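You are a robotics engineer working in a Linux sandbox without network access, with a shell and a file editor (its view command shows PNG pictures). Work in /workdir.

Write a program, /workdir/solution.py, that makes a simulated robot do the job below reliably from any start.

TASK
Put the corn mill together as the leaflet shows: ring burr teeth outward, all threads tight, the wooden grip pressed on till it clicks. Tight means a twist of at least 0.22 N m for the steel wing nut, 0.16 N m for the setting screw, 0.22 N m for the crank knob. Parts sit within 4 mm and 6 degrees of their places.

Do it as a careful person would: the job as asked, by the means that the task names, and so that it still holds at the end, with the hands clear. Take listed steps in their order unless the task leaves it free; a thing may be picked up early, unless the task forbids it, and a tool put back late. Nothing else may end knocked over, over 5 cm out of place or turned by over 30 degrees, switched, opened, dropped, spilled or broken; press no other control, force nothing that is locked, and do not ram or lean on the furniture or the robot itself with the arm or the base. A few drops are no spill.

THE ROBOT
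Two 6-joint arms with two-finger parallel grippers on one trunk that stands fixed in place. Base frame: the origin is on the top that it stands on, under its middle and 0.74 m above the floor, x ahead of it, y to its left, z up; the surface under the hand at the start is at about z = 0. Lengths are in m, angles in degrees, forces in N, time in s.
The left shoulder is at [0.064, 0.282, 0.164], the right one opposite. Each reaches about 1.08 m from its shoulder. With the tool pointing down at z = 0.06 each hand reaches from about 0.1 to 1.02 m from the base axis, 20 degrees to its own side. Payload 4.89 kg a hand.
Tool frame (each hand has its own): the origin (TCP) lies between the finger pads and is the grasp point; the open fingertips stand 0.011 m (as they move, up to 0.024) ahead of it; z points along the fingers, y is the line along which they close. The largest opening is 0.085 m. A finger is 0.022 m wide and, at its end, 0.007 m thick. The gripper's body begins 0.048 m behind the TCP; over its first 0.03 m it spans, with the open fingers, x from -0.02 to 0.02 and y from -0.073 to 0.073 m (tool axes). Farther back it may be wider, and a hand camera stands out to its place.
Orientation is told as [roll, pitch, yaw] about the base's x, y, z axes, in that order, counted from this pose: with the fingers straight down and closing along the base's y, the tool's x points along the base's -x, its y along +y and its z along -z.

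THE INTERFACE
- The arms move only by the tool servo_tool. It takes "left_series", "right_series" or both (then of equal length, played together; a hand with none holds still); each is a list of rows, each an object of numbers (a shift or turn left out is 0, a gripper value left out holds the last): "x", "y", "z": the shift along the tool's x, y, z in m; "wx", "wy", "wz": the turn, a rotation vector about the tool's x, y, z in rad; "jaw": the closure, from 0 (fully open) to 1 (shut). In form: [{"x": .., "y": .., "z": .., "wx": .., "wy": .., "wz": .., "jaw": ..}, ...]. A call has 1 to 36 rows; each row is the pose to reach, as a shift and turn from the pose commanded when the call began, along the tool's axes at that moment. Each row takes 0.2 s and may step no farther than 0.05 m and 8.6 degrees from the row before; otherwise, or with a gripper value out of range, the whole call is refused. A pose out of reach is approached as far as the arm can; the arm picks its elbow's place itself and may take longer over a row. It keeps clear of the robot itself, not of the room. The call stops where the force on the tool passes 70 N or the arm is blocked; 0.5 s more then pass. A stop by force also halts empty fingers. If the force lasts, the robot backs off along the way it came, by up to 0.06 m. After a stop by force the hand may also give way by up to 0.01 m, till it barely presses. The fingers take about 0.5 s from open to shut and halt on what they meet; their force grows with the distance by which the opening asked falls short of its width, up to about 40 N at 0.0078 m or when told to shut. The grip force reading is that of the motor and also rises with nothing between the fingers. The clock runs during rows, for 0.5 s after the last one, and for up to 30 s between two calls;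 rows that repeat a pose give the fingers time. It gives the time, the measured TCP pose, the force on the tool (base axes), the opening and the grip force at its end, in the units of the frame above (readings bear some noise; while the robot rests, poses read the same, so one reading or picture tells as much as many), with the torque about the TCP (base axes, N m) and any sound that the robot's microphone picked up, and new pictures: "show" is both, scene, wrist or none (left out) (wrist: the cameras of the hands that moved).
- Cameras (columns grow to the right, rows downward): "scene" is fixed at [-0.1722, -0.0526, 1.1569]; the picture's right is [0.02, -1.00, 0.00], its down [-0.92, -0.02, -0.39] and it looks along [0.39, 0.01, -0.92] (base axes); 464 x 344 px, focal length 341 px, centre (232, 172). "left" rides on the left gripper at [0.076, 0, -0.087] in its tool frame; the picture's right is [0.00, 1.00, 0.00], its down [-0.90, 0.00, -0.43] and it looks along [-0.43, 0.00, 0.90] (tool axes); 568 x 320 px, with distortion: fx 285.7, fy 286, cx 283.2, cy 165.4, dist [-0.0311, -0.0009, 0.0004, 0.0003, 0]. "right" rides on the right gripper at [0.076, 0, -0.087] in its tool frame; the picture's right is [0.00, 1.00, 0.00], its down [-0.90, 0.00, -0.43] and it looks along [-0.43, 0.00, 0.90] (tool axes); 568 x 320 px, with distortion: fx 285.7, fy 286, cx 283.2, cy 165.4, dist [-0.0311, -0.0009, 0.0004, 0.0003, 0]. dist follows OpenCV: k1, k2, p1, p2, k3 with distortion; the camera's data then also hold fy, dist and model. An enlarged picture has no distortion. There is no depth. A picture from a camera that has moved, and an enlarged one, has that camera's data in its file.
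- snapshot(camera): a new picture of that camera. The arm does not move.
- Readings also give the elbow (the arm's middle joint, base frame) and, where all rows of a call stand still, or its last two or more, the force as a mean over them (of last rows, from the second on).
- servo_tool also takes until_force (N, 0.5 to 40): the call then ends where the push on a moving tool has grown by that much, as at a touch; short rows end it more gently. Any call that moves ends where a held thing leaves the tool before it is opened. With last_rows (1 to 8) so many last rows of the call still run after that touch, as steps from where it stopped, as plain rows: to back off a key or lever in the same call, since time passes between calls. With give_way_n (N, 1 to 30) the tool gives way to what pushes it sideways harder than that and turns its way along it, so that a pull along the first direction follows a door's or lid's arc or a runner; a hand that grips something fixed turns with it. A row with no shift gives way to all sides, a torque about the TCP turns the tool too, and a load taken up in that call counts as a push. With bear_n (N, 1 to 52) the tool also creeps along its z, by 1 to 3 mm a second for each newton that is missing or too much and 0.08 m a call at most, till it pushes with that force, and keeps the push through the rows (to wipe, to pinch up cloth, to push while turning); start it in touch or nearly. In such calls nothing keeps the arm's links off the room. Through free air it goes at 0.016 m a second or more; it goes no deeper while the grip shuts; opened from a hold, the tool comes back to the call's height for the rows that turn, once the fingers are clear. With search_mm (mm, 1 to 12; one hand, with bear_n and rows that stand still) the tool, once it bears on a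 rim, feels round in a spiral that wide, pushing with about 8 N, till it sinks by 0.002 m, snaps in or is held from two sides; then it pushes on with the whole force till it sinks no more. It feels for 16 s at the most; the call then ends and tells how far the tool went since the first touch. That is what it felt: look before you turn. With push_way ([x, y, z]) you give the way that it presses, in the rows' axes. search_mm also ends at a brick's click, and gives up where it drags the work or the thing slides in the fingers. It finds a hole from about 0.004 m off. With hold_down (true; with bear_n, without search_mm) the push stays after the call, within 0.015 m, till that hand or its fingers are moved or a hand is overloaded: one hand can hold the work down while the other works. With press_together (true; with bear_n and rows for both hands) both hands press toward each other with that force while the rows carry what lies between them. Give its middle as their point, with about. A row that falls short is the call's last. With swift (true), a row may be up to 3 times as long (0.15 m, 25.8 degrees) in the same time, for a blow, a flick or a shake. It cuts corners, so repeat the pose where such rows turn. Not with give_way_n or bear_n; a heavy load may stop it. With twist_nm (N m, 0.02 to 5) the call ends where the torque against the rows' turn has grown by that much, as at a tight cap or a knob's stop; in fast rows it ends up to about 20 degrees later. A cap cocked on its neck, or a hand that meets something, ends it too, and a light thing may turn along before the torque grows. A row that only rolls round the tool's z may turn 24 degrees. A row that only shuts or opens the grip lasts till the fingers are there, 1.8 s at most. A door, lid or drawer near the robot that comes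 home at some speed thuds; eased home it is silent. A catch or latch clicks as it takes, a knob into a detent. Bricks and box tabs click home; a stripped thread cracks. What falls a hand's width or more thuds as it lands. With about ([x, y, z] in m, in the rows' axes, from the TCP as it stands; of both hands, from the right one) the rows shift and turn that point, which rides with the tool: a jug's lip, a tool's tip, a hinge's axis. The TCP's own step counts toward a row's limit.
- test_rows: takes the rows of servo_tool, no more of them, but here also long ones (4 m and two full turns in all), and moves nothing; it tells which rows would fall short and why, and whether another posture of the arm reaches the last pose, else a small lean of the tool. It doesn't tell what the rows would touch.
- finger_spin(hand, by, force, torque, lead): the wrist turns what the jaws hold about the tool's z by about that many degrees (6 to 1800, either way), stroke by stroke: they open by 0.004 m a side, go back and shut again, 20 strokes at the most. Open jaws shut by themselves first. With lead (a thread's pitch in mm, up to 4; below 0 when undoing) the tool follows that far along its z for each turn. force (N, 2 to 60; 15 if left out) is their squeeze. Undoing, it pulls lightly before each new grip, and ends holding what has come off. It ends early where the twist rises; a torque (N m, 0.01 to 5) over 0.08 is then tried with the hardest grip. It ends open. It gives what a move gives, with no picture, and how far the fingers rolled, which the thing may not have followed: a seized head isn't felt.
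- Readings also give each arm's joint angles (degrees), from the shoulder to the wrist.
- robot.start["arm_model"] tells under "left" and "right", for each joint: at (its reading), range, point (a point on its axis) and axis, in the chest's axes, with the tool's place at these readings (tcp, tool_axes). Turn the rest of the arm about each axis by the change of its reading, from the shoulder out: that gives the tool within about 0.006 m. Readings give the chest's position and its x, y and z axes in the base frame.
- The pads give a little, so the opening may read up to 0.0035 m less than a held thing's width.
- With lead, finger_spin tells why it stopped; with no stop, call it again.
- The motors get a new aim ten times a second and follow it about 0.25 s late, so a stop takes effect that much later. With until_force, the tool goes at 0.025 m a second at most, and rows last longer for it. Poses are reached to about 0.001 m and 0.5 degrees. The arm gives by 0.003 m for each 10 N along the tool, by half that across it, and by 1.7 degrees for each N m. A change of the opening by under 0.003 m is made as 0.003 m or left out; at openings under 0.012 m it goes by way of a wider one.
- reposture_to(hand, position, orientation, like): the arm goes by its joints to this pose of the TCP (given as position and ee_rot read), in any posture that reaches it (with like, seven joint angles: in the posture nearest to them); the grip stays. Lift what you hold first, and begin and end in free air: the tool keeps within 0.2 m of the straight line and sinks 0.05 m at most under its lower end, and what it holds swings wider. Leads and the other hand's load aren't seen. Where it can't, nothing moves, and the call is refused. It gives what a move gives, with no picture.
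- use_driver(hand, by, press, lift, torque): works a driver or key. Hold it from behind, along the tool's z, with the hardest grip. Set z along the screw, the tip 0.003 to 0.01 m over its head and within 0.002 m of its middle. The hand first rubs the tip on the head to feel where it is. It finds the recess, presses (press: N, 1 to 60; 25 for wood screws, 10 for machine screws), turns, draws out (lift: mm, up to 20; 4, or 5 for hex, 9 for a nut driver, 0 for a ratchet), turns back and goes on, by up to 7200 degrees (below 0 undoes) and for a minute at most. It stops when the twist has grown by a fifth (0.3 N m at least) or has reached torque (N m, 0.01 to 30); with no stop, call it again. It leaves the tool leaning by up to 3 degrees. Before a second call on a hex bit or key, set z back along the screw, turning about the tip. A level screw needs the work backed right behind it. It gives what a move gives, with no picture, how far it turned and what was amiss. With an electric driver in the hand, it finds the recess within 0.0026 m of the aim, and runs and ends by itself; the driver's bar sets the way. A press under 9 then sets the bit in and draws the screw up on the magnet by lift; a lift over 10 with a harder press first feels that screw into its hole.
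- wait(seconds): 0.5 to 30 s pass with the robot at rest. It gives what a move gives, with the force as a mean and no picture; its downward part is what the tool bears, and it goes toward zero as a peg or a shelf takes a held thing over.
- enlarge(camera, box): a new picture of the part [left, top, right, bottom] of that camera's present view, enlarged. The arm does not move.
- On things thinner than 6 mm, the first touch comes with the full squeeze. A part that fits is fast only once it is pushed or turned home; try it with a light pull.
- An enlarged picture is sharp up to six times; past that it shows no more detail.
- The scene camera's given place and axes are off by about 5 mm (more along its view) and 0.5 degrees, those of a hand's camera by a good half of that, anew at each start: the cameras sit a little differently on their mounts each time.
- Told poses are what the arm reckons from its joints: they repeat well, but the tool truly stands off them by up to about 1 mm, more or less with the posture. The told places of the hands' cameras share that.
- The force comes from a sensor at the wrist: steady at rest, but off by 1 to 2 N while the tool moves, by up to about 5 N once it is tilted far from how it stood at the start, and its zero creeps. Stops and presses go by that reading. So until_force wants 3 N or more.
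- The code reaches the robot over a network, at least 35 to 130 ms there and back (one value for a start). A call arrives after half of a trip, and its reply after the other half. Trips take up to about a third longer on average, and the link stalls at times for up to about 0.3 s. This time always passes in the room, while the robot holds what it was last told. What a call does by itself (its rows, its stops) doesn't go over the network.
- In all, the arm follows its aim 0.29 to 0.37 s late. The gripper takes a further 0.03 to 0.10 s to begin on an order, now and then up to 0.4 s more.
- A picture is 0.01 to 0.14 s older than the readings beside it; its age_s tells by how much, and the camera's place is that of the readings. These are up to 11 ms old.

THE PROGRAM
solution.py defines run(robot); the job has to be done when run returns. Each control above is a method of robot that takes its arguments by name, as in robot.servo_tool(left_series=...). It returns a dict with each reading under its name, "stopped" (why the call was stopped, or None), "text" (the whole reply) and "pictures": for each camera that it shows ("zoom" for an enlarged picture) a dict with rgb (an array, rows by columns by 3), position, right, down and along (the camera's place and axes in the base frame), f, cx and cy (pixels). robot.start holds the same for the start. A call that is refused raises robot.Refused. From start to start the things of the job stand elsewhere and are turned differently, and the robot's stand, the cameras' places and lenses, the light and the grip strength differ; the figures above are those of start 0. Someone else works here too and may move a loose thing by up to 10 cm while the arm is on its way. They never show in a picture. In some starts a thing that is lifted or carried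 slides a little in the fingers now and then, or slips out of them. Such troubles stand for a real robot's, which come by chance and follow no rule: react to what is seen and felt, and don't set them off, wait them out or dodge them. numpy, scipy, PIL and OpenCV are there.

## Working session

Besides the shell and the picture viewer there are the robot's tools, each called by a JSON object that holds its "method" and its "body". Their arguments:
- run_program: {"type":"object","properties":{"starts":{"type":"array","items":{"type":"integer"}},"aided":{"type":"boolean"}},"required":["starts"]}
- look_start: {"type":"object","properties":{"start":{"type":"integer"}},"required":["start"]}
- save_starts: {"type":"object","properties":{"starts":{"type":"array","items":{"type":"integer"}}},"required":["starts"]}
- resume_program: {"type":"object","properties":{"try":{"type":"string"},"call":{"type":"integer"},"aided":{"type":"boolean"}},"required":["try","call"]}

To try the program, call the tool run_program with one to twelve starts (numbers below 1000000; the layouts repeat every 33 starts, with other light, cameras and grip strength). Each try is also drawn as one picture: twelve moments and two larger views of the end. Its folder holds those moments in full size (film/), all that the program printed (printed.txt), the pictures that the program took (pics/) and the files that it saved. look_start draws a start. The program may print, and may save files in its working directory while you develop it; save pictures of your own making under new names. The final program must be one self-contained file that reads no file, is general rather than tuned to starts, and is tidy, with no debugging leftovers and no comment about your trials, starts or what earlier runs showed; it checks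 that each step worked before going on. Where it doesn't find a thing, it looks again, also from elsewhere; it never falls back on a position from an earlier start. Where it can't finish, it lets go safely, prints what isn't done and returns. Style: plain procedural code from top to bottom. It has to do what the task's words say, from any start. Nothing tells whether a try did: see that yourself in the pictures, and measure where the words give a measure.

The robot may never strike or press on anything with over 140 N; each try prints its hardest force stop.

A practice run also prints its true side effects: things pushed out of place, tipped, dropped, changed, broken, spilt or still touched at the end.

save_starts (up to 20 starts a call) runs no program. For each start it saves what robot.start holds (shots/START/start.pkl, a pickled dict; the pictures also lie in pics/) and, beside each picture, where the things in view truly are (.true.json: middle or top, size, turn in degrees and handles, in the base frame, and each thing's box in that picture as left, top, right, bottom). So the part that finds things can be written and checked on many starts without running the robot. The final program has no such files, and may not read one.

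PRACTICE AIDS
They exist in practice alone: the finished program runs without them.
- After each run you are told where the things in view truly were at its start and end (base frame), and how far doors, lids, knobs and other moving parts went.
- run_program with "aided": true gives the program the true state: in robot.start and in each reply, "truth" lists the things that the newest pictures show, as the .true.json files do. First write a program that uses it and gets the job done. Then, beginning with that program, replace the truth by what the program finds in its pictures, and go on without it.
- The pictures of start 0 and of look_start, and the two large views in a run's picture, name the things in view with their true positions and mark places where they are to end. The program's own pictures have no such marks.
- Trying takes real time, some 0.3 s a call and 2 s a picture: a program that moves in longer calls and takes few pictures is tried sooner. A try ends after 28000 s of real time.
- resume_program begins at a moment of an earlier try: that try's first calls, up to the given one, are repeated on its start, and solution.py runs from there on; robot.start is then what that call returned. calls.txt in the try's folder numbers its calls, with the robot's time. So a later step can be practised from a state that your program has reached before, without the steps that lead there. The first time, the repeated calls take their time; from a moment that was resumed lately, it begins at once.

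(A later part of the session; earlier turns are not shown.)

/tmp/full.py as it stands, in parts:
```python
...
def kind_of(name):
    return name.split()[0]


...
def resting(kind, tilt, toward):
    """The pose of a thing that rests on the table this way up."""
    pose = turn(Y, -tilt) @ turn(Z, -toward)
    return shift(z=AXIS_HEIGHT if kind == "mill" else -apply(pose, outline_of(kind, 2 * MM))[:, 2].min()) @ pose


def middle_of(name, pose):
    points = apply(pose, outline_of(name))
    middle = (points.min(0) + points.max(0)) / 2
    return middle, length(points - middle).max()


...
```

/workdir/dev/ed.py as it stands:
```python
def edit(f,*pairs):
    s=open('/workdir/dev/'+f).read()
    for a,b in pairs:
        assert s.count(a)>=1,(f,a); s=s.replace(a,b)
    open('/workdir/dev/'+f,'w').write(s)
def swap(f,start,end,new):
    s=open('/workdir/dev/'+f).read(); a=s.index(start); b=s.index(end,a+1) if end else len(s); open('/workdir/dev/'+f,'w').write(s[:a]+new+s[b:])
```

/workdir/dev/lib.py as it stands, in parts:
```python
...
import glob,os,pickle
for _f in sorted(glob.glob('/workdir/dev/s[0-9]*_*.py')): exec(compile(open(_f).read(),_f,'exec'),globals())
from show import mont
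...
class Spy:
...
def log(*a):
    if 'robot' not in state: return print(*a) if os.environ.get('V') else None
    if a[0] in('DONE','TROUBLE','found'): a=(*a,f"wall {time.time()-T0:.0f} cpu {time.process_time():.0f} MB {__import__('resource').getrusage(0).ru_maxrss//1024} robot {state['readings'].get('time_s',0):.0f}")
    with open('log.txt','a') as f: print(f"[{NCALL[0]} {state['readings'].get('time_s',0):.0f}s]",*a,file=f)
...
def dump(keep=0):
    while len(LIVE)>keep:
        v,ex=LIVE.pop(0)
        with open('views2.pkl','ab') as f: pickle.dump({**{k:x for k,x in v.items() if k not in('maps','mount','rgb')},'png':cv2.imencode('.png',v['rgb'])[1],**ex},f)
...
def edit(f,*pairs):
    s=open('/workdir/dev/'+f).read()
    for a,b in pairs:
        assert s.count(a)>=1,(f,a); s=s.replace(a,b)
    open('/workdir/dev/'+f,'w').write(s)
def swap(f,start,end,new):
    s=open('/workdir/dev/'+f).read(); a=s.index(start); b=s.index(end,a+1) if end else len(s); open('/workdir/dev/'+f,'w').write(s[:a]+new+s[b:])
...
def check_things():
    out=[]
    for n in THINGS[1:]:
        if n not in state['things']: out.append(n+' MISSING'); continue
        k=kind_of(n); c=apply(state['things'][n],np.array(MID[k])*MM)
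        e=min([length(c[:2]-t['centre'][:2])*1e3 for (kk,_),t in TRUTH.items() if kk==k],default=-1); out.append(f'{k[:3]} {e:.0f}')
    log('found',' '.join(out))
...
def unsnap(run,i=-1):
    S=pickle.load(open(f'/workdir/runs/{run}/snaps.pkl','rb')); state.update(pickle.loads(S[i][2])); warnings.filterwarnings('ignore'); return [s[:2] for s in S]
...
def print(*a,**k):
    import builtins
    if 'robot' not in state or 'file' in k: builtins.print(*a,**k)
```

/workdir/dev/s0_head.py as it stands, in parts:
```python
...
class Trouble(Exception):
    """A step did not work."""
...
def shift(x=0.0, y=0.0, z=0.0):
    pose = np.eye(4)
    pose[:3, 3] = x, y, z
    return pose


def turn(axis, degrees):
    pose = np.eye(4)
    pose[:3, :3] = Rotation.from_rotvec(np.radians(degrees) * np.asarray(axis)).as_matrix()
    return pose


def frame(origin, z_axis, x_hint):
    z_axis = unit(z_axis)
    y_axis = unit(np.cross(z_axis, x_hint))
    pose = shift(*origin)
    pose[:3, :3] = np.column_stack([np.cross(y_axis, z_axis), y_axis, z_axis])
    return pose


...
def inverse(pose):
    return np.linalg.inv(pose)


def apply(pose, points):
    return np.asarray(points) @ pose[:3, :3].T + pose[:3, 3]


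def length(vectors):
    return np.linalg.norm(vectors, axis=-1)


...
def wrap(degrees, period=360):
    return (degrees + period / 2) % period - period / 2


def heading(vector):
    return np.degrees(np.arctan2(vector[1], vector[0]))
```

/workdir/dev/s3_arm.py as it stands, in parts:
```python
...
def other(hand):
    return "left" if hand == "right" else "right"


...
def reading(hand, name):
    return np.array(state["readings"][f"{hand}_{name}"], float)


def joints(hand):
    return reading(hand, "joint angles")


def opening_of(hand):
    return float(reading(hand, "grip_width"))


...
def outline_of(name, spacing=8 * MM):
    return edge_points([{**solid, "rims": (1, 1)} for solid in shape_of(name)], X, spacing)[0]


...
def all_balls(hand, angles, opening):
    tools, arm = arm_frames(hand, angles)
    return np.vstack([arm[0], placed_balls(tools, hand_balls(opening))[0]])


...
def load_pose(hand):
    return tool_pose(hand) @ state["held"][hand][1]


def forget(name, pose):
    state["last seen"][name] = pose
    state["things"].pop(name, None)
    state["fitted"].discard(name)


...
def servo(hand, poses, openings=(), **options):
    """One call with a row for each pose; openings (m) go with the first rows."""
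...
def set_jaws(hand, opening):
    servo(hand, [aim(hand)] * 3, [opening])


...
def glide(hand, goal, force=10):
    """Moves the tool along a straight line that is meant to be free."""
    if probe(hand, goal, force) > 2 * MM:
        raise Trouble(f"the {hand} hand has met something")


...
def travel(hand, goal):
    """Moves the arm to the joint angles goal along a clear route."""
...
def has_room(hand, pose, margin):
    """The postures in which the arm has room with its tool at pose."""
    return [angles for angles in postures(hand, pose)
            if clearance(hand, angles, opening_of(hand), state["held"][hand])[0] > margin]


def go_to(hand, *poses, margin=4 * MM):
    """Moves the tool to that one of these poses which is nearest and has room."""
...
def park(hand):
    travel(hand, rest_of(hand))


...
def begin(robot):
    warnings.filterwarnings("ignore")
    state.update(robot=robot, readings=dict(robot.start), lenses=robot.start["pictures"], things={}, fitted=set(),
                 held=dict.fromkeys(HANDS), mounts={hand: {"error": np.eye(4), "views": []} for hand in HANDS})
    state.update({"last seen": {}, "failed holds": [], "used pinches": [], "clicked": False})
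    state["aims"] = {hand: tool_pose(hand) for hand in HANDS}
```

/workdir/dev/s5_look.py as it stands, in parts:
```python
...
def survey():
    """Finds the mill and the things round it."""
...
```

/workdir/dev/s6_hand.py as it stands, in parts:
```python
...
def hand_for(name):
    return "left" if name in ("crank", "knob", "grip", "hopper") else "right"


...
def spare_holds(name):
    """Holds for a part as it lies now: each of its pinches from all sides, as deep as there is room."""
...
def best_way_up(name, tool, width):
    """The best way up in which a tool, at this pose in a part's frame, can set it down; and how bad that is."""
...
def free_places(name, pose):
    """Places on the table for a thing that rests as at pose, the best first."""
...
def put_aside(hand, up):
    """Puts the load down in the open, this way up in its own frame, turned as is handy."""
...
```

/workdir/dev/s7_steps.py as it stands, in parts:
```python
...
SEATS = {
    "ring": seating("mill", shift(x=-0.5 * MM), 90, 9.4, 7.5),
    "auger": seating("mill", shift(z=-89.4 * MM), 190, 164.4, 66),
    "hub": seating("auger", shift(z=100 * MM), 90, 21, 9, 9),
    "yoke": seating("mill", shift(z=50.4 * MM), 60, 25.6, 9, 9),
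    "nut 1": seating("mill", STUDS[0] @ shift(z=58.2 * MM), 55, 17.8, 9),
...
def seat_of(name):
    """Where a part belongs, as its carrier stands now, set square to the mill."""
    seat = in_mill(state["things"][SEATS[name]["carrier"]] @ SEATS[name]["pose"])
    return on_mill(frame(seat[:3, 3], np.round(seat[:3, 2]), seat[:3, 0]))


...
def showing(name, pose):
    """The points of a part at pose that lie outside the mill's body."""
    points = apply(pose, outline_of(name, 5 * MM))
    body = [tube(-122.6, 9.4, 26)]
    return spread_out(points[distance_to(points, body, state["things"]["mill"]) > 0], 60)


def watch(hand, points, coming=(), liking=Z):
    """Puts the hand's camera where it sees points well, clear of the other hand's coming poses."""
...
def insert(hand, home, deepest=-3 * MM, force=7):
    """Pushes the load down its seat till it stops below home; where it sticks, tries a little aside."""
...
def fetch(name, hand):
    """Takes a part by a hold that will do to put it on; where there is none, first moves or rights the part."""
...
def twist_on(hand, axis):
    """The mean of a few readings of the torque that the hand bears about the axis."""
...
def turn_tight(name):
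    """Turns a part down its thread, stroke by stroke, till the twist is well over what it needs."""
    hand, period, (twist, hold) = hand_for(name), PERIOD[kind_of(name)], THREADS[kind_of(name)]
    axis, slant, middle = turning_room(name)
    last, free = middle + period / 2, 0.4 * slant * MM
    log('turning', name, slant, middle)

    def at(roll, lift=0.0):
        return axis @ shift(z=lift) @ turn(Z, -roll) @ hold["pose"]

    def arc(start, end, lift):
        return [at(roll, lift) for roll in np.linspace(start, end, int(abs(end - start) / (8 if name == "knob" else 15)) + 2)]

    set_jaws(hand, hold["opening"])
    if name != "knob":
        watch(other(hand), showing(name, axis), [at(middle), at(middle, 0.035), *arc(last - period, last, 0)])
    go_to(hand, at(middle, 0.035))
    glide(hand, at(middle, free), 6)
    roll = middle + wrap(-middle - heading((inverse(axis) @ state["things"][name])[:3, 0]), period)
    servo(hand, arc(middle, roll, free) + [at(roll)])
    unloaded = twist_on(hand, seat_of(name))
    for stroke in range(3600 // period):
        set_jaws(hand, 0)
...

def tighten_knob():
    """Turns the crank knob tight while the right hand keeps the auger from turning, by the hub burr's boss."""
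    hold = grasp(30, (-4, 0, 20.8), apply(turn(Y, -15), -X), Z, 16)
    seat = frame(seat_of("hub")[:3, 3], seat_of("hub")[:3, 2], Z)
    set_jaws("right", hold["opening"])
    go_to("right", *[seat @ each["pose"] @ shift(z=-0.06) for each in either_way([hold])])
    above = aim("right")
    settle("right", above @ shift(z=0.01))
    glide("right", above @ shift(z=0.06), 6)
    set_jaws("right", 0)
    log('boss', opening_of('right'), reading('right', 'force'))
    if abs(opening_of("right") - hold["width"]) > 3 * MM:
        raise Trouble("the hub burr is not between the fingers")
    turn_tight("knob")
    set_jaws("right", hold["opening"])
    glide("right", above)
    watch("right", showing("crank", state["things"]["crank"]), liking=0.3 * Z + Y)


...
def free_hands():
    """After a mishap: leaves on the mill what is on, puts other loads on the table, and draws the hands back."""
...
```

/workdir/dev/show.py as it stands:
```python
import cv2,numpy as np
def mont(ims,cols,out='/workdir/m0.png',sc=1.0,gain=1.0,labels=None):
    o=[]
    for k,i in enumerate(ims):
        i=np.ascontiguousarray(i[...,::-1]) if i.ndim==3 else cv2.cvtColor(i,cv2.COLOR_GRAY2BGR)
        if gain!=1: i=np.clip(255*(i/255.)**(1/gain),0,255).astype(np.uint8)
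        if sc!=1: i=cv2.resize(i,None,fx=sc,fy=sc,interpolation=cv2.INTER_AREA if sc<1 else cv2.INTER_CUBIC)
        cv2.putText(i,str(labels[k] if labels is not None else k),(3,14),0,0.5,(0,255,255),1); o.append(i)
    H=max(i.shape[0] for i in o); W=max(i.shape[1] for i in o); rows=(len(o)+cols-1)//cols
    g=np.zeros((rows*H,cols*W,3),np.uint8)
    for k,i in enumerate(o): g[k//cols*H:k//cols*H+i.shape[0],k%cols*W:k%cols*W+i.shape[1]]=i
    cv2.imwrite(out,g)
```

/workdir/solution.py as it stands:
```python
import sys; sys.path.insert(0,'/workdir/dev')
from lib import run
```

```bash
cd /workdir/dev; cat > e1.py <<'E'
from ed import edit, swap
swap('s7_steps.py','    set_jaws(hand, hold["opening"])\n    if name != "knob":','def tighten_knob','''    def stroke(roll):
        """Turns on from roll, in small steps once the twist rises; gives the roll reached and whether that is tight."""
        while roll < last and servo(hand, arc(roll, last, -1.5 * MM), twist_nm=1.5 * twist)["short"]:
            stop = -heading((inverse(axis) @ aim(hand) @ inverse(hold["pose"]))[:3, 0])
            for roll in np.arange(stop + 3, last + 9, 3):
                servo(hand, [at(roll, -MM)])
                felt = twist_on(hand, seat) - unloaded
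                log('twist', round(roll), round(felt, 2), opening_of(hand))
                if felt > 1.5 * twist:
                    return roll, True
                if felt < 0.6 * twist and roll > stop + 8:
                    break
        log('stroke', opening_of(hand), reading(hand, "force"), reading(hand, "moment"))
        return max(roll, last), False

    set_jaws(hand, hold["opening"])
    if name != "knob":
        watch(other(hand), showing(name, axis), [at(middle), at(middle, 0.035), *arc(first, last, 0)])
    go_to(hand, at(middle, 0.035))
    glide(hand, at(middle, free), 6)
    start = middle + wrap(-middle - heading((inverse(axis) @ state["things"][name])[:3, 0]), period)
    servo(hand, arc(middle, start, free) + [at(start)])
    unloaded = twist_on(hand, seat)
    for roll in [start] + [first] * (3600 // period):
        set_jaws(hand, 0)
        if opening_of(hand) < 2 * MM:
            raise Trouble(f"the {name} is not between the fingers")
        roll, tight = stroke(roll)
        if tight:
            servo(hand, [aim(hand)] * 2 + arc(roll, middle, free), [hold["opening"]])
            glide(hand, at(middle, 0.035))
            state["things"][name] = frame(seat[:3, 3], seat[:3, 2], (axis @ turn(Z, -roll))[:3, 0])
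            return
        servo(hand, [at(roll, free)] * 2 + arc(roll, first, free) + [at(first)], [hold["opening"]])
    raise Trouble(f"the {name} does not get tight")


''')
edit('s7_steps.py',('''    last, free = middle + period / 2, 0.4 * slant * MM
''','''    seat, first, last, free = seat_of(name), middle - period / 2, middle + period / 2, 0.4 * slant * MM
'''))
E
python e1.py; cat > ../data/sol_right.py <<'E'
import sys; sys.path.insert(0,'/workdir/dev')
from lib import *
import lib, traceback
def nominal(n): return state['things']['mill'] if n=='mill' else nominal(SEATS[n]['carrier'])@SEATS[n]['pose']
lib.seat_of=nominal
lib.LIMIT[0]=2400
def tilt_of(n): return round(np.degrees(np.arccos(state['things'][n][2,2])))
def upset(n,h,rng):
    """carry the part over a free place, turned far from its usual way up, and let it fall"""
    k=kind_of(n); ih=state['held'][h][1]
    for _ in range(400):
        tilt=rng.uniform(*{'hopper':(50,110),'ring':(115,160),'hub':(110,160),'screw':(0,180),'nut':(60,150)}.get(k,(90,160)))
        rest=resting(k,tilt,rng.uniform(0,360)); rest=shift(*-middle_of(n,rest)[0][:2])@rest
        place=free_places(n,rest)[rng.integers(25)]
        goal=shift(*place)@shift(z=rng.uniform(0.03,0.15))@turn(Z,rng.uniform(0,360))@rest@inverse(ih)
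        A=[a for a in has_room(h,goal,0.015) if a[5]>20]
        if A and place[0]<0.5:
            travel(h,A[0]); p=load_pose(h); state['held'][h]=None; forget(n,p)
            set_jaws(h,WIDE_OPEN); glide(h,aim(h)@shift(z=-0.03),20) if has_room(h,aim(h)@shift(z=-0.03),0.005) else 0; park(h); log('DROP',n,round(tilt),p[:3,3].round(3)); return
    raise Trouble('no upset')
def run(robot):
    begin(Spy(robot))
    rng=np.random.default_rng(int(abs(robot.start['left_position'][0])*1e4))
    try:
        survey(); check_things()
        for n in rng.permutation(['hopper','hub','ring','yoke','crank','knob','nut 1','screw']).tolist():
            h=hand_for(n)
            for phase in ('upset','right'):
                for attempt in range(2):
                    try:
                        free_hands()
                        fetch(n,h)
                        if phase=='upset': upset(n,h,rng)
                        else:
                            log('DONE',n,'used',[u for u in state['used pinches'] if u[0]==n]); park(other(h))
                            put_aside(h,best_way_up(n,inverse(state['held'][h][1]),opening_of(h))[0])
                        break
                    except Trouble as e: log('TROUBLE',n,e)
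    except Exception: log('CRASH',traceback.format_exc())
    finally: dump()
E
cp ../data/sol_right.py ../solution.py; python t_hold.py crank,hub,ring,hopper,yoke
```

```text
crank (0, 0) D0/16 l w16 pick0 up0 put0  0.2s | D0/16 l w16 pick0 up0 put0  0.2s | D0/16 l w16 pick0 up0 put0  0.1s
crank (90, 89) -l w10 pick1 up35 put55  0.1s | -l w10 pick45 up0 put45  0.2s | -l w10 pick30 up0 put60  0.1s
crank (90, -89) -l w10 pick1 up35 put55  0.1s | -l w10 pick30 up0 put60  0.1s | -l w10 pick30 up0 put60  0.1s
crank (156, 180) -l w10 pick60 up35 put61  0.2s | -l w10 pick50 up90 put45  0.2s | -l w10 pick60 up35 put61  0.2s
hub (0, 0) D0/30 r w30 pick0 up0 put0  0.4s | D0/30 r w30 pick0 up0 put0  0.3s | D0/30 r w30 pick0 up0 put0  0.3s
hub (147, 0) -r w7 pick30 up35 put55  1.0s | -r w7 pick30 up35 put55  0.2s | -r w7 pick30 up35 put55  0.2s
hub (180, 0) -r w7 pick63 up35 put55  0.3s | -r w7 pick63 up35 put55  0.3s | -r w7 pick63 up35 put55  0.3s
ring (0, 0) D0/21 r w21 pick0 up0 put0  0.3s | D0/21 r w21 pick0 up0 put0  0.3s | D0/21 r w21 pick0 up0 put0  0.3s
ring (90, 0) -r w21 pick45 up10 put35  0.6s | -r w21 pick45 up10 put35  0.3s | -r w21 pick45 up10 put35  0.5s
ring (180, 0) -r w21 pick60 up90 put30  0.5s | -r w21 pick60 up90 put30  0.6s | -r w21 pick60 up90 put30  0.5s
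hopper (0, 0) D0/3 l w4 pick0 up0 put0  0.5s | D0/3 l w4 pick0 up0 put0  0.4s | D0/3 l w4 pick0 up0 put0  0.4s
hopper (64, 0) D0/3 l w4 pick30 up0 put46  1.0s | D0/3 l w4 pick30 up0 put34  0.3s | D0/3 l w4 pick30 up0 put34  0.3s
hopper (180, 0) -l w45 pick60 up64 put56  0.4s | -l w45 pick60 up64 put56  0.4s | -l w45 pick60 up64 put56  0.4s
yoke (0, 0) D0/28 r w28 pick0 up0 put0  0.2s | D0/28 r w28 pick0 up0 put0  0.1s | D0/28 r w28 pick0 up0 put0  0.2s
yoke (104, 0) -r w8 pick20 up35 put60  0.1s | -r w8 pick20 up35 put60  0.1s | -r w8 pick20 up35 put60  0.1s
yoke (180, 0) -r w28 pick0 up180 put0  0.2s | -r w28 pick0 up180 put0  0.2s | -r w28 pick0 up180 put0  0.2s
```

{"method": "run_program", "body": {"starts": [38,43,46,49,50,36,39,34], "aided": true}}

```text
start 38: the program ran to its end; ended at 1583 s after 721 calls; force stops 0; side effects: none; picture: runs/037_start38/film.png
truly, at the start (base frame, m): ring burr middle [0.196, -0.111, 0.005], turned 151.0 degrees; mill auger middle [0.431, -0.22, 0.02], turned 7.0 degrees; hub burr middle [0.171, -0.299, 0.015], turned -45.0 degrees; mill yoke middle [0.338, -0.426, 0.01], turned -81.0 degrees; corn mill crank middle [0.48, 0.119, 0.03], turned 115.0 degrees; corn hopper middle [0.351, 0.276, 0.045], turned -99.0 degrees; steel wing nut middle [0.52, -0.026, 0.009], turned 179.0 degrees; steel wing nut middle [0.322, -0.03, 0.009], turned -134.0 degrees; setting screw middle [0.352, -0.153, 0.009], turned -89.0 degrees; crank knob middle [0.233, 0.234, 0.01], turned -47.0 degrees; crank grip middle [0.397, 0.462, 0.015], turned 87.0 degrees
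truly, at the end (base frame, m): ring burr middle [0.196, -0.111, 0.005], turned 151.0 degrees; mill auger middle [0.431, -0.22, 0.02], turned 7.0 degrees; hub burr middle [0.2, -0.142, 0.024], turned 45.0 degrees; mill yoke middle [0.46, -0.399, 0.01], turned 135.0 degrees; corn mill crank middle [0.6, 0.081, 0.03], turned 91.0 degrees; corn hopper middle [0.579, 0.221, 0.045], turned -101.0 degrees; steel wing nut middle [0.52, -0.026, 0.009], turned 179.0 degrees; steel wing nut middle [0.321, -0.201, 0.007], turned 175.0 degrees; setting screw middle [0.5, 0.082, 0.008], turned 180.0 degrees; crank knob middle [0.483, 0.32, 0.012], turned 0.0 degrees; crank grip middle [0.397, 0.462, 0.015], turned 87.0 degrees; screw block middle [0.344, -0.343, 0.018], turned -85.0 degrees; leaflet middle [0.665, -0.254, 0.133], turned -89.0 degrees

start 43: the program ran to its end; ended at 1209 s after 553 calls; force stops 0; side effects: none; picture: runs/037_start43/film.png
truly, at the start (base frame, m): ring burr middle [0.14, 0.006, 0.005], turned 30.0 degrees; mill auger middle [0.449, -0.187, 0.02], turned -2.0 degrees; hub burr middle [0.319, -0.04, 0.015], turned 166.0 degrees; mill yoke middle [0.267, -0.189, 0.01], turned 26.0 degrees; corn mill crank middle [0.467, 0.238, 0.03], turned 153.0 degrees; corn hopper middle [0.381, 0.392, 0.045], turned 111.0 degrees; steel wing nut middle [0.531, 0.054, 0.009], turned -178.0 degrees; steel wing nut middle [0.478, 0.068, 0.009], turned -20.0 degrees; setting screw middle [0.16, -0.188, 0.009], turned -2.0 degrees; crank knob middle [0.35, 0.208, 0.01], turned -157.0 degrees; crank grip middle [0.185, 0.148, 0.015], turned -166.0 degrees
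truly, at the end (base frame, m): ring burr middle [0.338, -0.12, 0.005], turned 178.0 degrees; mill auger middle [0.473, -0.239, 0.02], turned -180.0 degrees; hub burr middle [0.499, -0.38, 0.015], turned -106.0 degrees; mill yoke middle [0.261, -0.22, 0.01], turned 90.0 degrees; corn mill crank middle [0.58, 0.42, 0.03], turned 90.0 degrees; corn hopper middle [0.599, 0.22, 0.045], turned 22.0 degrees; steel wing nut middle [0.531, 0.054, 0.009], turned -178.0 degrees; steel wing nut middle [0.314, -0.396, 0.007], turned -94.0 degrees; setting screw middle [0.447, -0.133, 0.008], turned -28.0 degrees; crank knob middle [0.48, 0.2, 0.016], turned -90.0 degrees; crank grip middle [0.185, 0.148, 0.015], turned -166.0 degrees

start 46: the program ran to its end; ended at 1379 s after 619 calls; force stops 0; side effects: none; picture: runs/037_start46/film.png
truly, at the start (base frame, m): ring burr middle [0.16, -0.107, 0.005], turned 124.0 degrees; mill auger middle [0.44, -0.288, 0.02], turned -4.0 degrees; hub burr middle [0.216, -0.355, 0.015], turned 0.0 degrees; mill yoke middle [0.345, -0.205, 0.01], turned 27.0 degrees; corn mill crank middle [0.489, 0.086, 0.03], turned 67.0 degrees; corn hopper middle [0.21, 0.311, 0.045], turned 71.0 degrees; steel wing nut middle [0.135, 0.025, 0.009], turned -106.0 degrees; setting screw middle [0.081, -0.237, 0.009], turned 97.0 degrees; crank knob middle [0.128, 0.09, 0.01], turned 75.0 degrees; crank grip middle [0.206, 0.102, 0.015], turned 77.0 degrees; leaflet middle [0.608, -0.301, 0.133], turned -85.0 degrees; screw block middle [0.32, -0.407, 0.018], turned -91.0 degrees
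truly, at the end (base frame, m): ring burr middle [0.225, -0.18, 0.005], turned 60.0 degrees; mill auger middle [0.44, -0.288, 0.02], turned -4.0 degrees; hub burr middle [0.36, -0.18, 0.015], turned -90.0 degrees; mill yoke middle [0.32, -0.28, 0.01], turned 90.0 degrees; corn mill crank middle [0.541, 0.08, 0.03], turned 90.0 degrees; corn hopper middle [0.639, 0.268, 0.04], turned -100.0 degrees; steel wing nut middle [0.421, -0.46, 0.009], turned 91.0 degrees; steel wing nut middle [0.135, 0.025, 0.009], turned -106.0 degrees; setting screw middle [0.443, 0.041, 0.008], turned -88.0 degrees; crank knob middle [0.463, 0.216, 0.01], turned -30.0 degrees; crank grip middle [0.206, 0.102, 0.015], turned 77.0 degrees

start 49: the program ran to its end; ended at 1326 s after 569 calls; force stops 0; side effects: none; picture: runs/037_start49/film.png
truly, at the start (base frame, m): ring burr middle [0.144, 0.137, 0.005], turned 144.0 degrees; mill auger middle [0.495, -0.143, 0.02], turned 18.0 degrees; hub burr middle [0.136, -0.257, 0.015], turned -33.0 degrees; mill yoke middle [0.209, -0.105, 0.01], turned 135.0 degrees; corn mill crank middle [0.508, 0.166, 0.03], turned 75.0 degrees; corn hopper middle [0.456, 0.353, 0.045], turned -132.0 degrees; steel wing nut middle [0.192, 0.301, 0.009], turned 8.0 degrees; steel wing nut middle [0.219, 0.033, 0.009], turned -101.0 degrees; setting screw middle [0.453, 0.003, 0.009], turned -16.0 degrees; crank knob middle [0.324, 0.24, 0.01], turned -3.0 degrees; crank grip middle [0.209, 0.4, 0.015], turned 37.0 degrees
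truly, at the end (base frame, m): ring burr middle [0.199, -0.08, 0.005], turned -10.0 degrees; mill auger middle [0.494, -0.279, 0.02], turned 180.0 degrees; hub burr middle [0.26, -0.199, 0.015], turned 19.0 degrees; mill yoke middle [0.36, -0.1, 0.01], turned 90.0 degrees; corn mill crank middle [0.501, 0.22, 0.03], turned 90.0 degrees; corn hopper middle [0.54, 0.421, 0.045], turned -78.0 degrees; steel wing nut middle [0.4, -0.205, 0.006], turned 0.0 degrees; setting screw middle [0.552, -0.138, 0.008], turned -167.0 degrees; crank knob middle [0.598, 0.14, 0.012], turned -180.0 degrees; screw block middle [0.393, -0.301, 0.018], turned -87.0 degrees

start 50: the program ran to its end; ended at 2469 s after 1036 calls; force stops 0; side effects: none; picture: runs/037_start50/film.png
truly, at the start (base frame, m): ring burr middle [0.072, -0.163, 0.005], turned 52.0 degrees; mill auger middle [0.401, -0.187, 0.02], turned 2.0 degrees; hub burr middle [0.193, -0.322, 0.015], turned -147.0 degrees; mill yoke middle [0.335, -0.224, 0.01], turned 0.0 degrees; corn mill crank middle [0.037, 0.258, 0.03], turned 136.0 degrees; corn hopper middle [0.428, 0.08, 0.045], turned 115.0 degrees; steel wing nut middle [0.467, -0.062, 0.009], turned 95.0 degrees; setting screw middle [0.061, -0.162, 0.011], turned -92.0 degrees; crank knob middle [0.15, 0.031, 0.01], turned 161.0 degrees; crank grip middle [0.22, 0.146, 0.015], turned 75.0 degrees; leaflet middle [0.646, -0.259, 0.133], turned -91.0 degrees
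truly, at the end (base frame, m): ring burr middle [0.439, -0.44, 0.005], turned 123.0 degrees; mill auger middle [0.4, -0.186, 0.02], turned 2.0 degrees; hub burr middle [0.3, -0.14, 0.015], turned 150.0 degrees; mill yoke middle [0.6, 0.1, 0.01], turned 90.0 degrees; corn mill crank middle [0.54, 0.44, 0.03], turned 90.0 degrees; corn hopper middle [0.662, 0.254, 0.04], turned -99.0 degrees; steel wing nut middle [0.435, -0.044, 0.006], turned -39.0 degrees; steel wing nut middle [0.46, -0.339, 0.009], turned 65.0 degrees; setting screw middle [0.3, -0.259, 0.008], turned -179.0 degrees; crank knob middle [0.438, 0.38, 0.012], turned -180.0 degrees; crank grip middle [0.22, 0.146, 0.015], turned 75.0 degrees; screw block middle [0.331, -0.376, 0.018], turned -91.0 degrees; leaflet middle [0.656, -0.265, 0.133], turned -94.0 degrees

start 36: the program ran to its end; ended at 1258 s after 541 calls; force stops 1, the hardest at 70 N; side effects: corn burr on the floor; picture: runs/037_start36/film.png
truly, at the start (base frame, m): ring burr middle [0.126, -0.08, 0.005], turned -63.0 degrees; mill auger middle [0.513, -0.073, 0.02], turned -7.0 degrees; hub burr middle [0.223, -0.246, 0.015], turned -176.0 degrees; mill yoke middle [0.41, -0.124, 0.01], turned -1.0 degrees; corn mill crank middle [0.505, 0.191, 0.03], turned 46.0 degrees; corn hopper middle [0.331, 0.287, 0.045], turned 53.0 degrees; steel wing nut middle [0.22, 0.175, 0.009], turned 3.0 degrees; steel wing nut middle [0.303, -0.008, 0.009], turned -152.0 degrees; setting screw middle [0.319, -0.129, 0.009], turned -127.0 degrees; crank knob middle [0.217, 0.115, 0.01], turned -30.0 degrees; crank grip middle [0.338, 0.567, 0.015], turned 129.0 degrees
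truly, at the end (base frame, m): ring burr middle [0.22, -0.08, 0.005], turned 71.0 degrees; mill auger middle [0.513, -0.073, 0.02], turned -7.0 degrees; mill yoke middle [0.399, -0.08, 0.01], turned 135.0 degrees; corn mill crank middle [0.505, 0.191, 0.03], turned 46.0 degrees; corn hopper middle [0.601, 0.382, 0.045], turned -35.0 degrees; steel wing nut middle [0.22, 0.175, 0.009], turned 3.0 degrees; steel wing nut middle [0.5, -0.263, 0.007], turned 177.0 degrees; setting screw middle [0.3, -0.138, 0.008], turned 167.0 degrees; crank knob middle [0.512, 0.254, 0.012], turned 77.0 degrees; crank grip middle [0.338, 0.567, 0.015], turned 129.0 degrees; screw block middle [0.388, -0.282, 0.018], turned -90.0 degrees; leaflet middle [0.691, -0.114, 0.133], turned -88.0 degrees

start 39: the program ran to its end; ended at 2915 s after 1147 calls; force stops 0; side effects: corn ring is still touched; picture: runs/037_start39/film.png
truly, at the start (base frame, m): ring burr middle [0.301, -0.164, 0.005], turned -177.0 degrees; mill auger middle [0.428, -0.243, 0.02], turned 0.0 degrees; hub burr middle [0.08, -0.257, 0.015], turned 40.0 degrees; mill yoke middle [0.503, -0.145, 0.01], turned -169.0 degrees; corn mill crank middle [0.45, 0.282, 0.03], turned -15.0 degrees; corn hopper middle [0.416, 0.16, 0.045], turned 167.0 degrees; steel wing nut middle [0.461, 0.039, 0.009], turned 126.0 degrees; steel wing nut middle [0.09, 0.039, 0.009], turned -94.0 degrees; setting screw middle [0.247, -0.432, 0.009], turned 121.0 degrees; crank knob middle [0.192, 0.187, 0.01], turned 153.0 degrees; crank grip middle [0.318, 0.373, 0.015], turned -44.0 degrees; leaflet middle [0.666, -0.218, 0.133], turned -95.0 degrees; screw block middle [0.366, -0.427, 0.018],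 turned -90.0 degrees
truly, at the end (base frame, m): ring burr middle [0.309, -0.214, 0.06], turned 137.0 degrees; mill auger middle [0.428, -0.243, 0.02], turned 0.0 degrees; hub burr middle [0.08, -0.257, 0.015], turned 40.0 degrees; mill yoke middle [0.503, -0.145, 0.01], turned -169.0 degrees; corn mill crank middle [0.45, 0.282, 0.03], turned -15.0 degrees; corn hopper middle [0.416, 0.16, 0.045], turned 167.0 degrees; steel wing nut middle [0.461, 0.039, 0.009], turned 126.0 degrees; steel wing nut middle [0.341, -0.223, 0.007], turned 175.0 degrees; setting screw middle [0.247, -0.432, 0.009], turned 121.0 degrees; crank knob middle [0.192, 0.187, 0.01], turned 153.0 degrees; crank grip middle [0.318, 0.373, 0.015], turned -44.0 degrees; screw block middle [0.366, -0.427, 0.018], turned -90.0 degrees; leaflet middle [0.666, -0.218, 0.133], turned -95.0 degrees

start 34: the program ran to its end; ended at 1402 s after 626 calls; force stops 0; side effects: none; picture: runs/037_start34/film.png
truly, at the start (base frame, m): ring burr middle [0.367, -0.13, 0.005], turned 148.0 degrees; mill auger middle [0.504, -0.244, 0.02], turned 19.0 degrees; hub burr middle [0.222, -0.421, 0.015], turned -121.0 degrees; mill yoke middle [0.149, 0.024, 0.01], turned 20.0 degrees; corn mill crank middle [0.117, 0.204, 0.03], turned -123.0 degrees; corn hopper middle [0.53, 0.305, 0.045], turned 65.0 degrees; steel wing nut middle [0.553, 0.108, 0.009], turned 37.0 degrees; steel wing nut middle [0.224, 0.015, 0.009], turned -97.0 degrees; setting screw middle [0.252, -0.167, 0.009], turned -152.0 degrees; crank knob middle [0.375, 0.261, 0.01], turned -70.0 degrees; crank grip middle [0.353, 0.183, 0.015], turned -2.0 degrees; leaflet middle [0.681, -0.186, 0.133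], turned -87.0 degrees
truly, at the end (base frame, m): ring burr middle [0.32, -0.3, 0.005], turned -171.0 degrees; mill auger middle [0.504, -0.244, 0.02], turned 19.0 degrees; hub burr middle [0.539, -0.479, 0.015], turned -31.0 degrees; mill yoke middle [0.2, -0.141, 0.01], turned 45.0 degrees; corn mill crank middle [0.6, 0.16, 0.03], turned 135.0 degrees; corn hopper middle [0.6, 0.381, 0.045], turned -24.0 degrees; steel wing nut middle [0.484, -0.319, 0.006], turned -100.0 degrees; steel wing nut middle [0.224, 0.015, 0.009], turned -97.0 degrees; setting screw middle [0.38, -0.199, 0.008], turned 1.0 degrees; crank knob middle [0.4, 0.36, 0.016], turned -90.0 degrees; crank grip middle [0.505, 0.14, 0.014], turned -6.0 degrees; screw block middle [0.399, -0.408, 0.018], turned -88.0 degrees; leaflet middle [0.681, -0.186, 0.133], turned -87.0 degrees
```

```bash
cd /workdir; for s in 38 43 46 49 50 36 39 34; do echo == $s; grep -E "TROUBLE|CRASH|DONE|leant|force on" runs/037_start$s/log.txt | sed -E 's/ wall.*//; s/^\[([0-9]+) [0-9]+s\]/\1/; s/\(.[a-z 1]+., //g; s/  */ /g' | cut -c1-130 | tr '\n' ';'; echo; done
```

```text
== 38
62 TROUBLE crank no upset;74 call 74 servo_tool {} ['the left wrist leant on something, up to 71 N', 'hardest press of base, trunk or arm so far: 71 N', 'st;74 TROUBLE crank stopped in row 14 (left hand): the arm was blocked (hand on something outside); the commanded pose is now the mea;81 call 81 servo_tool {} ['the left wrist leant on something, up to 73 N', 'hardest press of base, trunk or arm so far: 72 N', 'st;81 TROUBLE crank stopped in row 14 (left hand): the arm was blocked (hand on something outside); the commanded pose is now the mea;88 call 88 servo_tool {} ['the left wrist leant on something, up to 30 N', 'hardest press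 of base, trunk or arm so far: 72 N', 'st;88 TROUBLE crank stopped in row 14 (left hand): the arm was blocked (hand on something outside); the commanded pose is now the mea;118 TROUBLE hub no upset;154 TROUBLE hub no upset;179 DONE hub used [];202 TROUBLE ring neither hand can get at the hub;211 TROUBLE ring neither hand can get at the hub;220 TROUBLE ring neither hand can get at the hub;229 TROUBLE ring neither hand can get at the hub;266 DONE screw used [];288 TROUBLE hopper no upset;311 TROUBLE hopper no upset;335 DONE hopper used [0.0038)];407 DONE knob used [0.0352)];560 TROUBLE yoke the yoke can't be picked up;680 TROUBLE yoke the yoke can't be picked up;716 DONE nut 1 used [0.034)];
== 43
102 DONE hopper used [];166 DONE hub used [0.007200000000000001)];205 DONE knob used [0.0325)];235 TROUBLE ring the ring has slipped out of the fingers;255 TROUBLE ring no upset;282 DONE ring used [];313 TROUBLE nut 1 neither hand can get at the nut 1;313 TROUBLE nut 1 neither hand can get at the nut 1;348 TROUBLE yoke the yoke has slipped out of the fingers;367 DONE yoke used [];450 TROUBLE screw the screw has slipped out of the fingers;459 TROUBLE screw neither hand can get at the screw;505 TROUBLE crank no upset;529 TROUBLE crank the crank has slipped out of the fingers;549 DONE crank used [0.016)];
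== 46
103 DONE crank used [0.01)];130 TROUBLE ring no upset;158 TROUBLE ring no upset;208 TROUBLE ring the ring has slipped out of the fingers;228 DONE ring used [];289 DONE yoke used [0.022)];304 TROUBLE hub no upset;328 TROUBLE hub no upset;352 DONE hub used [];395 DONE screw used [];414 TROUBLE hopper no upset;438 TROUBLE hopper no upset;462 DONE hopper used [0.0038)];463 TROUBLE hopper the hopper has slipped out of the fingers;471 call 471 servo_tool {} ['the left wrist leant on something, up to 92 N', 'stopped in row 15 (left hand): the arm was blocked (;471 TROUBLE hopper stopped in row 15 (left hand): the arm was blocked (hand on something outside); the commanded pose is now the m;472 call 472 servo_tool {} ['the left wrist leant on something, up to 14 N'];532 DONE nut 1 used [];596 TROUBLE knob the knob has slipped out of the fingers;615 DONE knob used [0.0352)];
== 49
85 DONE hub used [];115 TROUBLE screw neither hand can get at the screw;115 TROUBLE screw neither hand can get at the screw;193 DONE knob used [0.0352)];252 DONE crank used [0.01)];296 DONE yoke used [];315 TROUBLE hopper no upset;316 TROUBLE hopper the hopper has slipped out of the fingers;335 DONE hopper used [0.0038)];336 TROUBLE hopper the hopper has slipped out of the fingers;355 DONE hopper used [0.0038)];401 DONE nut 1 used [];437 TROUBLE ring the ring has slipped out of the fingers;458 TROUBLE ring the ring has slipped out of the fingers;564 DONE ring used [0.021), 0.021)];
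== 50
101 DONE yoke used [0.028)];144 DONE hub used [];162 TROUBLE nut 1 the nut 1 has slipped out of the fingers;305 DONE nut 1 used [0.014)];419 TROUBLE crank the crank has slipped out of the fingers;438 DONE crank used [0.01)];504 DONE knob used [0.0352)];680 TROUBLE screw the screw can't be picked up;879 DONE screw used [];899 call 899 servo_tool {'until_force': 20} ['the left wrist leant on something, up to 69 N', 'hardest press of base, trunk or arm;899 TROUBLE hopper the left hand has met something;930 call 930 servo_tool {} ['the left wrist leant on something, up to 46 N', 'hardest press of base, trunk or arm so far: 68 N', ';930 TROUBLE hopper stopped in row 12 (left hand): the arm was blocked (hand on something outside); the commanded pose is now the m;937 call 937 servo_tool {} ['the left wrist leant on something, up to 48 N', 'hardest press of base, trunk or arm so far: 68 N', ';937 TROUBLE hopper stopped in row 13 (left hand): the arm was blocked (hand on something outside); the commanded pose is now the m;960 TROUBLE ring no upset;987 TROUBLE ring no upset;1011 DONE ring used [];1012 TROUBLE ring the ring has slipped out of the fingers;1032 DONE ring used [];
== 36
76 TROUBLE knob neither hand can get at the knob;76 TROUBLE knob neither hand can get at the knob;115 DONE screw used [];154 DONE yoke used [];170 TROUBLE hopper no upset;194 TROUBLE hopper no upset;218 DONE hopper used [0.0038)];232 TROUBLE crank neither hand can get at the knob;240 TROUBLE crank neither hand can get at the knob;248 TROUBLE crank neither hand can get at the knob;256 TROUBLE crank neither hand can get at the knob;277 TROUBLE ring no upset;301 TROUBLE ring no upset;325 DONE ring used [];407 TROUBLE hub the hub is nowhere to be seen;459 TROUBLE hub the hub is nowhere to be seen;493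 call 493 servo_tool {} ['stopped in row 1 (right hand): the force on the tool passed its limit at 70 N (the readings are from ;514 DONE nut 1 used [];517 TROUBLE nut 1 the nut 1 has slipped out of the fingers;537 DONE nut 1 used [];
== 39
526 TROUBLE nut 1 the nut 1 can't be picked up;1097 TROUBLE nut 1 the nut 1 can't be picked up;1123 TROUBLE ring no upset;1147 TROUBLE ring no upset;1147 CRASH Traceback (most recent call last):;
== 34
62 TROUBLE nut 1 neither hand can get at the nut 1;62 TROUBLE nut 1 neither hand can get at the nut 1;175 DONE knob used [0.0352)];214 DONE screw used [];261 DONE crank used [];408 DONE yoke used [0.028)];427 TROUBLE hub no upset;454 TROUBLE hub no upset;478 DONE hub used [];494 TROUBLE hopper no upset;517 TROUBLE hopper no upset;541 DONE hopper used [0.0038)];570 TROUBLE ring no upset;596 TROUBLE ring no upset;621 DONE ring used [];
```

```bash
cd /workdir/dev; cat > t1.py <<'E'
from lib import *
for run in ('037_start38','037_start46','037_start50'):
    S=unsnap(run,0)
    for i,(tag,n) in enumerate(S):
        if 'blocked' in tag or 'met some' in tag:
            unsnap(run,i); b=all_balls('left',joints('left'),opening_of('left')); m=state['things']['mill']
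            loc=apply(inverse(m),b[:,:3]); k=np.argmin(loc[:,1]-b[:,3])
            print(run,n,joints('left'),'ball',k,b[k].round(3),'mill y',(loc[k,1]-b[k,3]).round(3),'mill',m[:2,3].round(3),round(heading(m[:3,2]),1),'leaf',apply(inverse(m),state['things']['leaflet'][:3,3]).round(3))
for s in (38,43,46,49,50,36,39,34):
    run=f'037_start{s}'; S=unsnap(run,0); seen=set()
    for i,(tag,n) in enumerate(S):
        if 'neither' in tag and tag not in seen:
            seen.add(tag); unsnap(run,i); name=tag.split('the ')[-1]; p=state['things'][name]
            H=spare_holds(name)
            print(run,n,name,p[:3,3].round(3),'up',round(np.degrees(np.arccos(p[2,2]))),round(heading(p[2,:3])),'low',apply(p,outline_of(name))[:,2].min().round(4),len(H),'near',[(k,round(length(q[:2,3]-p[:2,3]),3)) for k,q in state['things'].items() if k!=name and length(q[:2,3]-p[:2,3])<0.13])
E
python t1.py
```

```text
037_start38 74 [ 6.8 42.3  0.  61.1 71.4 69.4 79.3] ball 21 [0.802 0.204 0.35  0.044] mill y -0.509 mill [0.333 0.032] -90.9 leaf [-0.134 -0.334  0.279]
037_start38 81 [ 6.7 42.2  0.  61.4 71.5 69.3 80. ] ball 21 [0.801 0.205 0.349 0.044] mill y -0.509 mill [0.333 0.032] -90.9 leaf [-0.134 -0.334  0.279]
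037_start38 88 [ 6.8 42.3  0.  61.4 71.9 69.2 78.1] ball 21 [0.801 0.204 0.349 0.044] mill y -0.509 mill [0.333 0.032] -90.9 leaf [-0.134 -0.334  0.279]
037_start46 471 [-6.4 36.   0.  69.6 78.3 76.  51.4] ball 21 [0.795 0.372 0.374 0.044] mill y -0.517 mill [ 0.308 -0.027] -91.8 leaf [-0.133 -0.307  0.267]
037_start50 899 [ -7.3  46.8   0.   65.6  38.6  79.5 -65.6] ball 21 [0.79  0.382 0.215 0.044] mill y -0.508 mill [0.319 0.004] -91.1 leaf [-0.135 -0.331  0.258]
037_start50 930 [ 2.7 35.8  0.  64.  81.9 87.8 65.8] ball 21 [0.789 0.252 0.43  0.044] mill y -0.509 mill [0.319 0.004] -91.1 leaf [-0.135 -0.331  0.258]
037_start50 937 [ 2.9 35.9  0.  63.9 81.8 87.9 66.3] ball 21 [0.789 0.25  0.43  0.044] mill y -0.509 mill [0.319 0.004] -91.1 leaf [-0.135 -0.331  0.258]
037_start38 202 hub [ 0.201 -0.142  0.016] up 179 36 low -0.0108 0 near [('nut 1', np.float64(0.127)), ('ring', np.float64(0.031))]
037_start43 313 nut 1 [ 0.323 -0.397  0.007] up 95 73 low -0.0004 40 near [('block', np.float64(0.063))]
037_start43 459 screw [ 0.446 -0.136  0.008] up 90 105 low -0.0003 110 near [('ring', np.float64(0.107)), ('auger', np.float64(0.083))]
037_start49 115 screw [ 0.551 -0.135  0.009] up 90 75 low 0.0002 118 near [('leaflet', np.float64(0.123)), ('auger', np.float64(0.069))]
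037_start36 76 knob [0.503 0.25  0.007] up 55 0 low 0.0 74 near [('crank', np.float64(0.042))]
037_start34 62 nut 1 [ 0.477 -0.318  0.01 ] up 119 90 low -0.0002 12 near [('block', np.float64(0.12)), ('auger', np.float64(0.101))]
```

```bash
cd /workdir; F='s/ wall.*//; s/\[ *-?[0-9.]+ +-?[0-9.]+ +0\. [^]]*\]//'; ./lg 037_start38 "DROP yoke" "candidate" | head -22 | sed -E "$F" | cut -c1-150; echo; ./lg 037_start39 "DROP nut" "candidate" | head -30 | sed -E "$F" | cut -c1-150; echo; ./lg 037_start50 "DROP screw" "candidate" | head -24 | sed -E "$F" | cut -c1-150; echo;  ./lg 037_start36 "^.47[0-9] " "candidate" | head -12 | sed -E "$F" | cut -c1-250
```

```text
432 DROP yoke 98 [ 0.477 -0.373 0.146]
433 call 433 servo_tool {} ['hardest press of base, trunk or arm so far: 72 N']
435 call 435 servo_tool {} ['hardest press of base, trunk or arm so far: 72 N']
437 call 437 servo_tool {} ['hardest press of base, trunk or arm so far: 72 N']
439 call 439 servo_tool {} ['hardest press of base, trunk or arm so far: 72 N']
440 made out yoke 0.82 [ 0.4497 -0.3895 0.0186] up 180 29 alt (0.63, 1)
440 truth yoke [0.449, -0.389, 0.01] 106.0 180
440 aside yoke right up [ 0.01 0. -1. ] to [ 0. 0. -1.] 1975
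441 call 441 servo_tool {} ['hardest press of base, trunk or arm so far: 72 N']
442 call 442 servo_tool {} ['hardest press of base, trunk or arm so far: 72 N']
443 close yoke (-1.21 1.48 -0.03 | 0.04 -0.00 -0.17) 0.99 
444 call 444 servo_tool {} ['hardest press of base, trunk or arm so far: 72 N']
445 call 445 servo_tool {'until_force': 10} ['hardest press of base, trunk or arm so far: 72 N']
446 call 446 servo_tool {'until_force': 10} ['hardest press of base, trunk or arm so far: 72 N']
447 call 447 servo_tool {'until_force': 10} ['hardest press of base, trunk or arm so far: 72 N']
448 call 448 servo_tool {'until_force': 10} ['hardest press of base, trunk or arm so far: 72 N']
449 call 449 servo_tool {'until_force': 6} ['hardest press of base, trunk or arm so far: 72 N']
450 call 450 servo_tool {} ['hardest press of base, trunk or arm so far: 72 N']
450 closed yoke right 0.0281 0.028 (-0.40 -0.20 0.23 | 0.02 -0.34 -0.08) [-0.6 0.4 0.6] tool [ 0. -0.01 -1. ]
451 call 451 servo_tool {'until_force': 20} ['hardest press of base, trunk or arm so far: 72 N']
452 call 452 servo_tool {} ['hardest press of base, trunk or arm so far: 72 N']
453 call 453 servo_tool {'until_force': 5} ['hardest press of base, trunk or arm so far: 72 N']

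51 DROP nut 1 75 [ 0.301 -0.212 0.114]
59 made out nut 1 0.3 [ 0.3297 -0.2137 0.0099] up 118 90 alt None
59 truth nut 1 [0.461, 0.039, 0.009] 126.0 0
59 truth nut 1 [0.337, -0.217, 0.006] -113.0 119
75 made out nut 1 0.03 [ 0.2076 -0.2692 0.0084] up 97 73 alt (0.03, 118)
75 truth nut 1 [0.461, 0.039, 0.009] 126.0 0
75 truth nut 1 [0.337, -0.217, 0.006] -113.0 119
81 close nut 1 (0.34 2.86 -3.23 | 0.20 -0.20 0.22) 0.54 
87 closed nut 1 right 0.048 0.034 (0.17 0.32 -2.24 | 0.02 0.10 -0.25) [ 0.4 -0.4 0.9] tool [-0. 0.01 -1. ]
98 made out nut 1 0.31 [ 0.3299 -0.2135 0.0101] up 118 90 alt (0.16, 92)
98 truth nut 1 [0.461, 0.039, 0.009] 126.0 0
98 truth nut 1 [0.337, -0.217, 0.006] -113.0 119
113 made out nut 1 0.03 [ 0.1552 -0.2383 0.0111] up 119 90 alt (0.03, 119)
113 truth nut 1 [0.461, 0.039, 0.009] 126.0 0
113 truth nut 1 [0.337, -0.217, 0.006] -113.0 119
120 close nut 1 (-0.01 2.56 -3.22 | 0.11 -0.67 -0.20) 0.53 
126 closed nut 1 right 0.048 0.034 (-0.15 0.46 -3.12 | 0.15 0.09 -0.10) [ 0.5 -0.8 0.9] tool [-0.01 -0.01 -1. ]
137 made out nut 1 0.3 [ 0.3296 -0.2139 0.01 ] up 119 89 alt (0.16, 91)
137 truth nut 1 [0.461, 0.039, 0.009] 126.0 0
137 truth nut 1 [0.337, -0.217, 0.006] -113.0 119
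152 made out nut 1 0.03 [ 0.1632 -0.2507 -0.0001] up 0 38 alt (0.03, 119)
152 truth nut 1 [0.461, 0.039, 0.009] 126.0 0
152 truth nut 1 [0.337, -0.217, 0.006] -113.0 119
162 close nut 1 (-0.16 0.15 -0.73 | 0.16 1.26 -0.63) 0.61 
168 closed nut 1 right 0.048 0.034 (-0.19 -0.47 -5.59 | 0.08 -0.35 -0.00) [ 0.5 -0.6 1.6] tool [ 0. 0.01 -1. ]
180 made out nut 1 0.3 [ 0.3298 -0.2138 0.0098] up 119 89 alt (0.16, 92)
180 truth nut 1 [0.461, 0.039, 0.009] 126.0 0
180 truth nut 1 [0.337, -0.217, 0.006] -113.0 119
196 made out nut 1 0.04 [ 0.1688 -0.2494 0.0069] up 95 108 alt (0.03, 118)
196 truth nut 1 [0.461, 0.039, 0.009] 126.0 0

860 DROP screw 7 [ 0.44 -0.46 0.123]
869 made out screw 0.49 [ 0.4498 -0.4946 0.0084] up 90 109 alt (0.13, 106)
869 truth screw [0.452, -0.491, 0.008] 126.0 90
871 close screw (-0.67 -0.42 0.95 | -0.16 -0.08 0.20) 0.82 
878 closed screw right 0.0392 0.04 (0.01 0.44 -0.23 | 0.03 -0.11 0.24) [-0.2 -0.3 -0.7] tool [-0.02 0.03 -1. ]
879 DONE screw used []
882 set down screw [ 0.3013 -0.2637 0.0088] 0.0003 [ 0.1 -0.1 -0.1]
888 close hopper (0.05 2.99 -0.82 | -0.27 0.31 0.00) 0.9 
895 closed hopper left 0.0048 0.0038 (-0.35 0.43 -0.11 | 0.12 -0.10 -0.00) [0.1 0.2 0.8] tool [ 0.01 -0. -1. ]
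898 call 898 servo_tool {} ['heard: thud']
899 call 899 servo_tool {'until_force': 20} ['the left wrist leant on something, up to 69 N', 'hardest press of base, trunk or arm so far: 68 N', 'sto
899 TROUBLE hopper the left hand has met something
900 call 900 servo_tool {} ['hardest press of base, trunk or arm so far: 68 N']
902 call 902 servo_tool {} ['hardest press of base, trunk or arm so far: 68 N']
904 call 904 servo_tool {} ['hardest press of base, trunk or arm so far: 68 N']
906 call 906 servo_tool {} ['hardest press of base, trunk or arm so far: 68 N']
907 made out hopper 0.7 [0.4407 0.1974 0.0197] up 64 5 alt (0.15, 65)
907 truth hopper [0.44, 0.158, 0.04] -173.0 64
908 call 908 servo_tool {} ['hardest press of base, trunk or arm so far: 68 N']
909 call 909 servo_tool {} ['hardest press of base, trunk or arm so far: 68 N']
910 close hopper (-0.29 1.36 -1.25 | 1.03 -0.05 0.00) 0.9 
911 call 911 servo_tool {} ['hardest press of base, trunk or arm so far: 68 N']
912 call 912 servo_tool {'until_force': 10} ['hardest press of base, trunk or arm so far: 68 N']
913 call 913 servo_tool {'until_force': 10} ['hardest press of base, trunk or arm so far: 68 N']

470 closed nut 1 right 0.0336 0.034 (0.60 0.14 -0.41 | 0.00 0.02 -0.08) [-1.4 0.1 -0.6] tool [-0.16 0.29 -0.94]
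474 call 474 servo_tool {} ['heard: thud']
476 DROP nut 1 83 [ 0.233 -0.222 0.163]
484 made out nut 1 0.42 [ 0.1299 -0.1632 0.0075] up 94 107 alt None
484 truth nut 1 [0.22, 0.175, 0.009] 3.0 0
484 truth nut 1 [0.134, -0.155, 0.007] -26.0 95
486 close nut 1 (0.32 0.28 -0.35 | 0.56 0.47 -0.01) 0.57 
493 call 493 servo_tool {} ['stopped in row 1 (right hand): the force on the tool passed its limit at 70 N (the readings are from after the stop); the commanded pose is now the measured one']
493 closed nut 1 right 0.0102 0.034 (0.31 0.27 -0.71 | -0.27 -0.07 -0.04) [ 0.9 -0.4 0.7] tool [-0.12 -0.24 -0.96]
504 made out nut 1 0.44 [ 0.1229 -0.1676 0.0076] up 94 107 alt None
504 truth nut 1 [0.22, 0.175, 0.009] 3.0 0
504 truth nut 1 [0.121, -0.159, 0.007] 14.0 95
```

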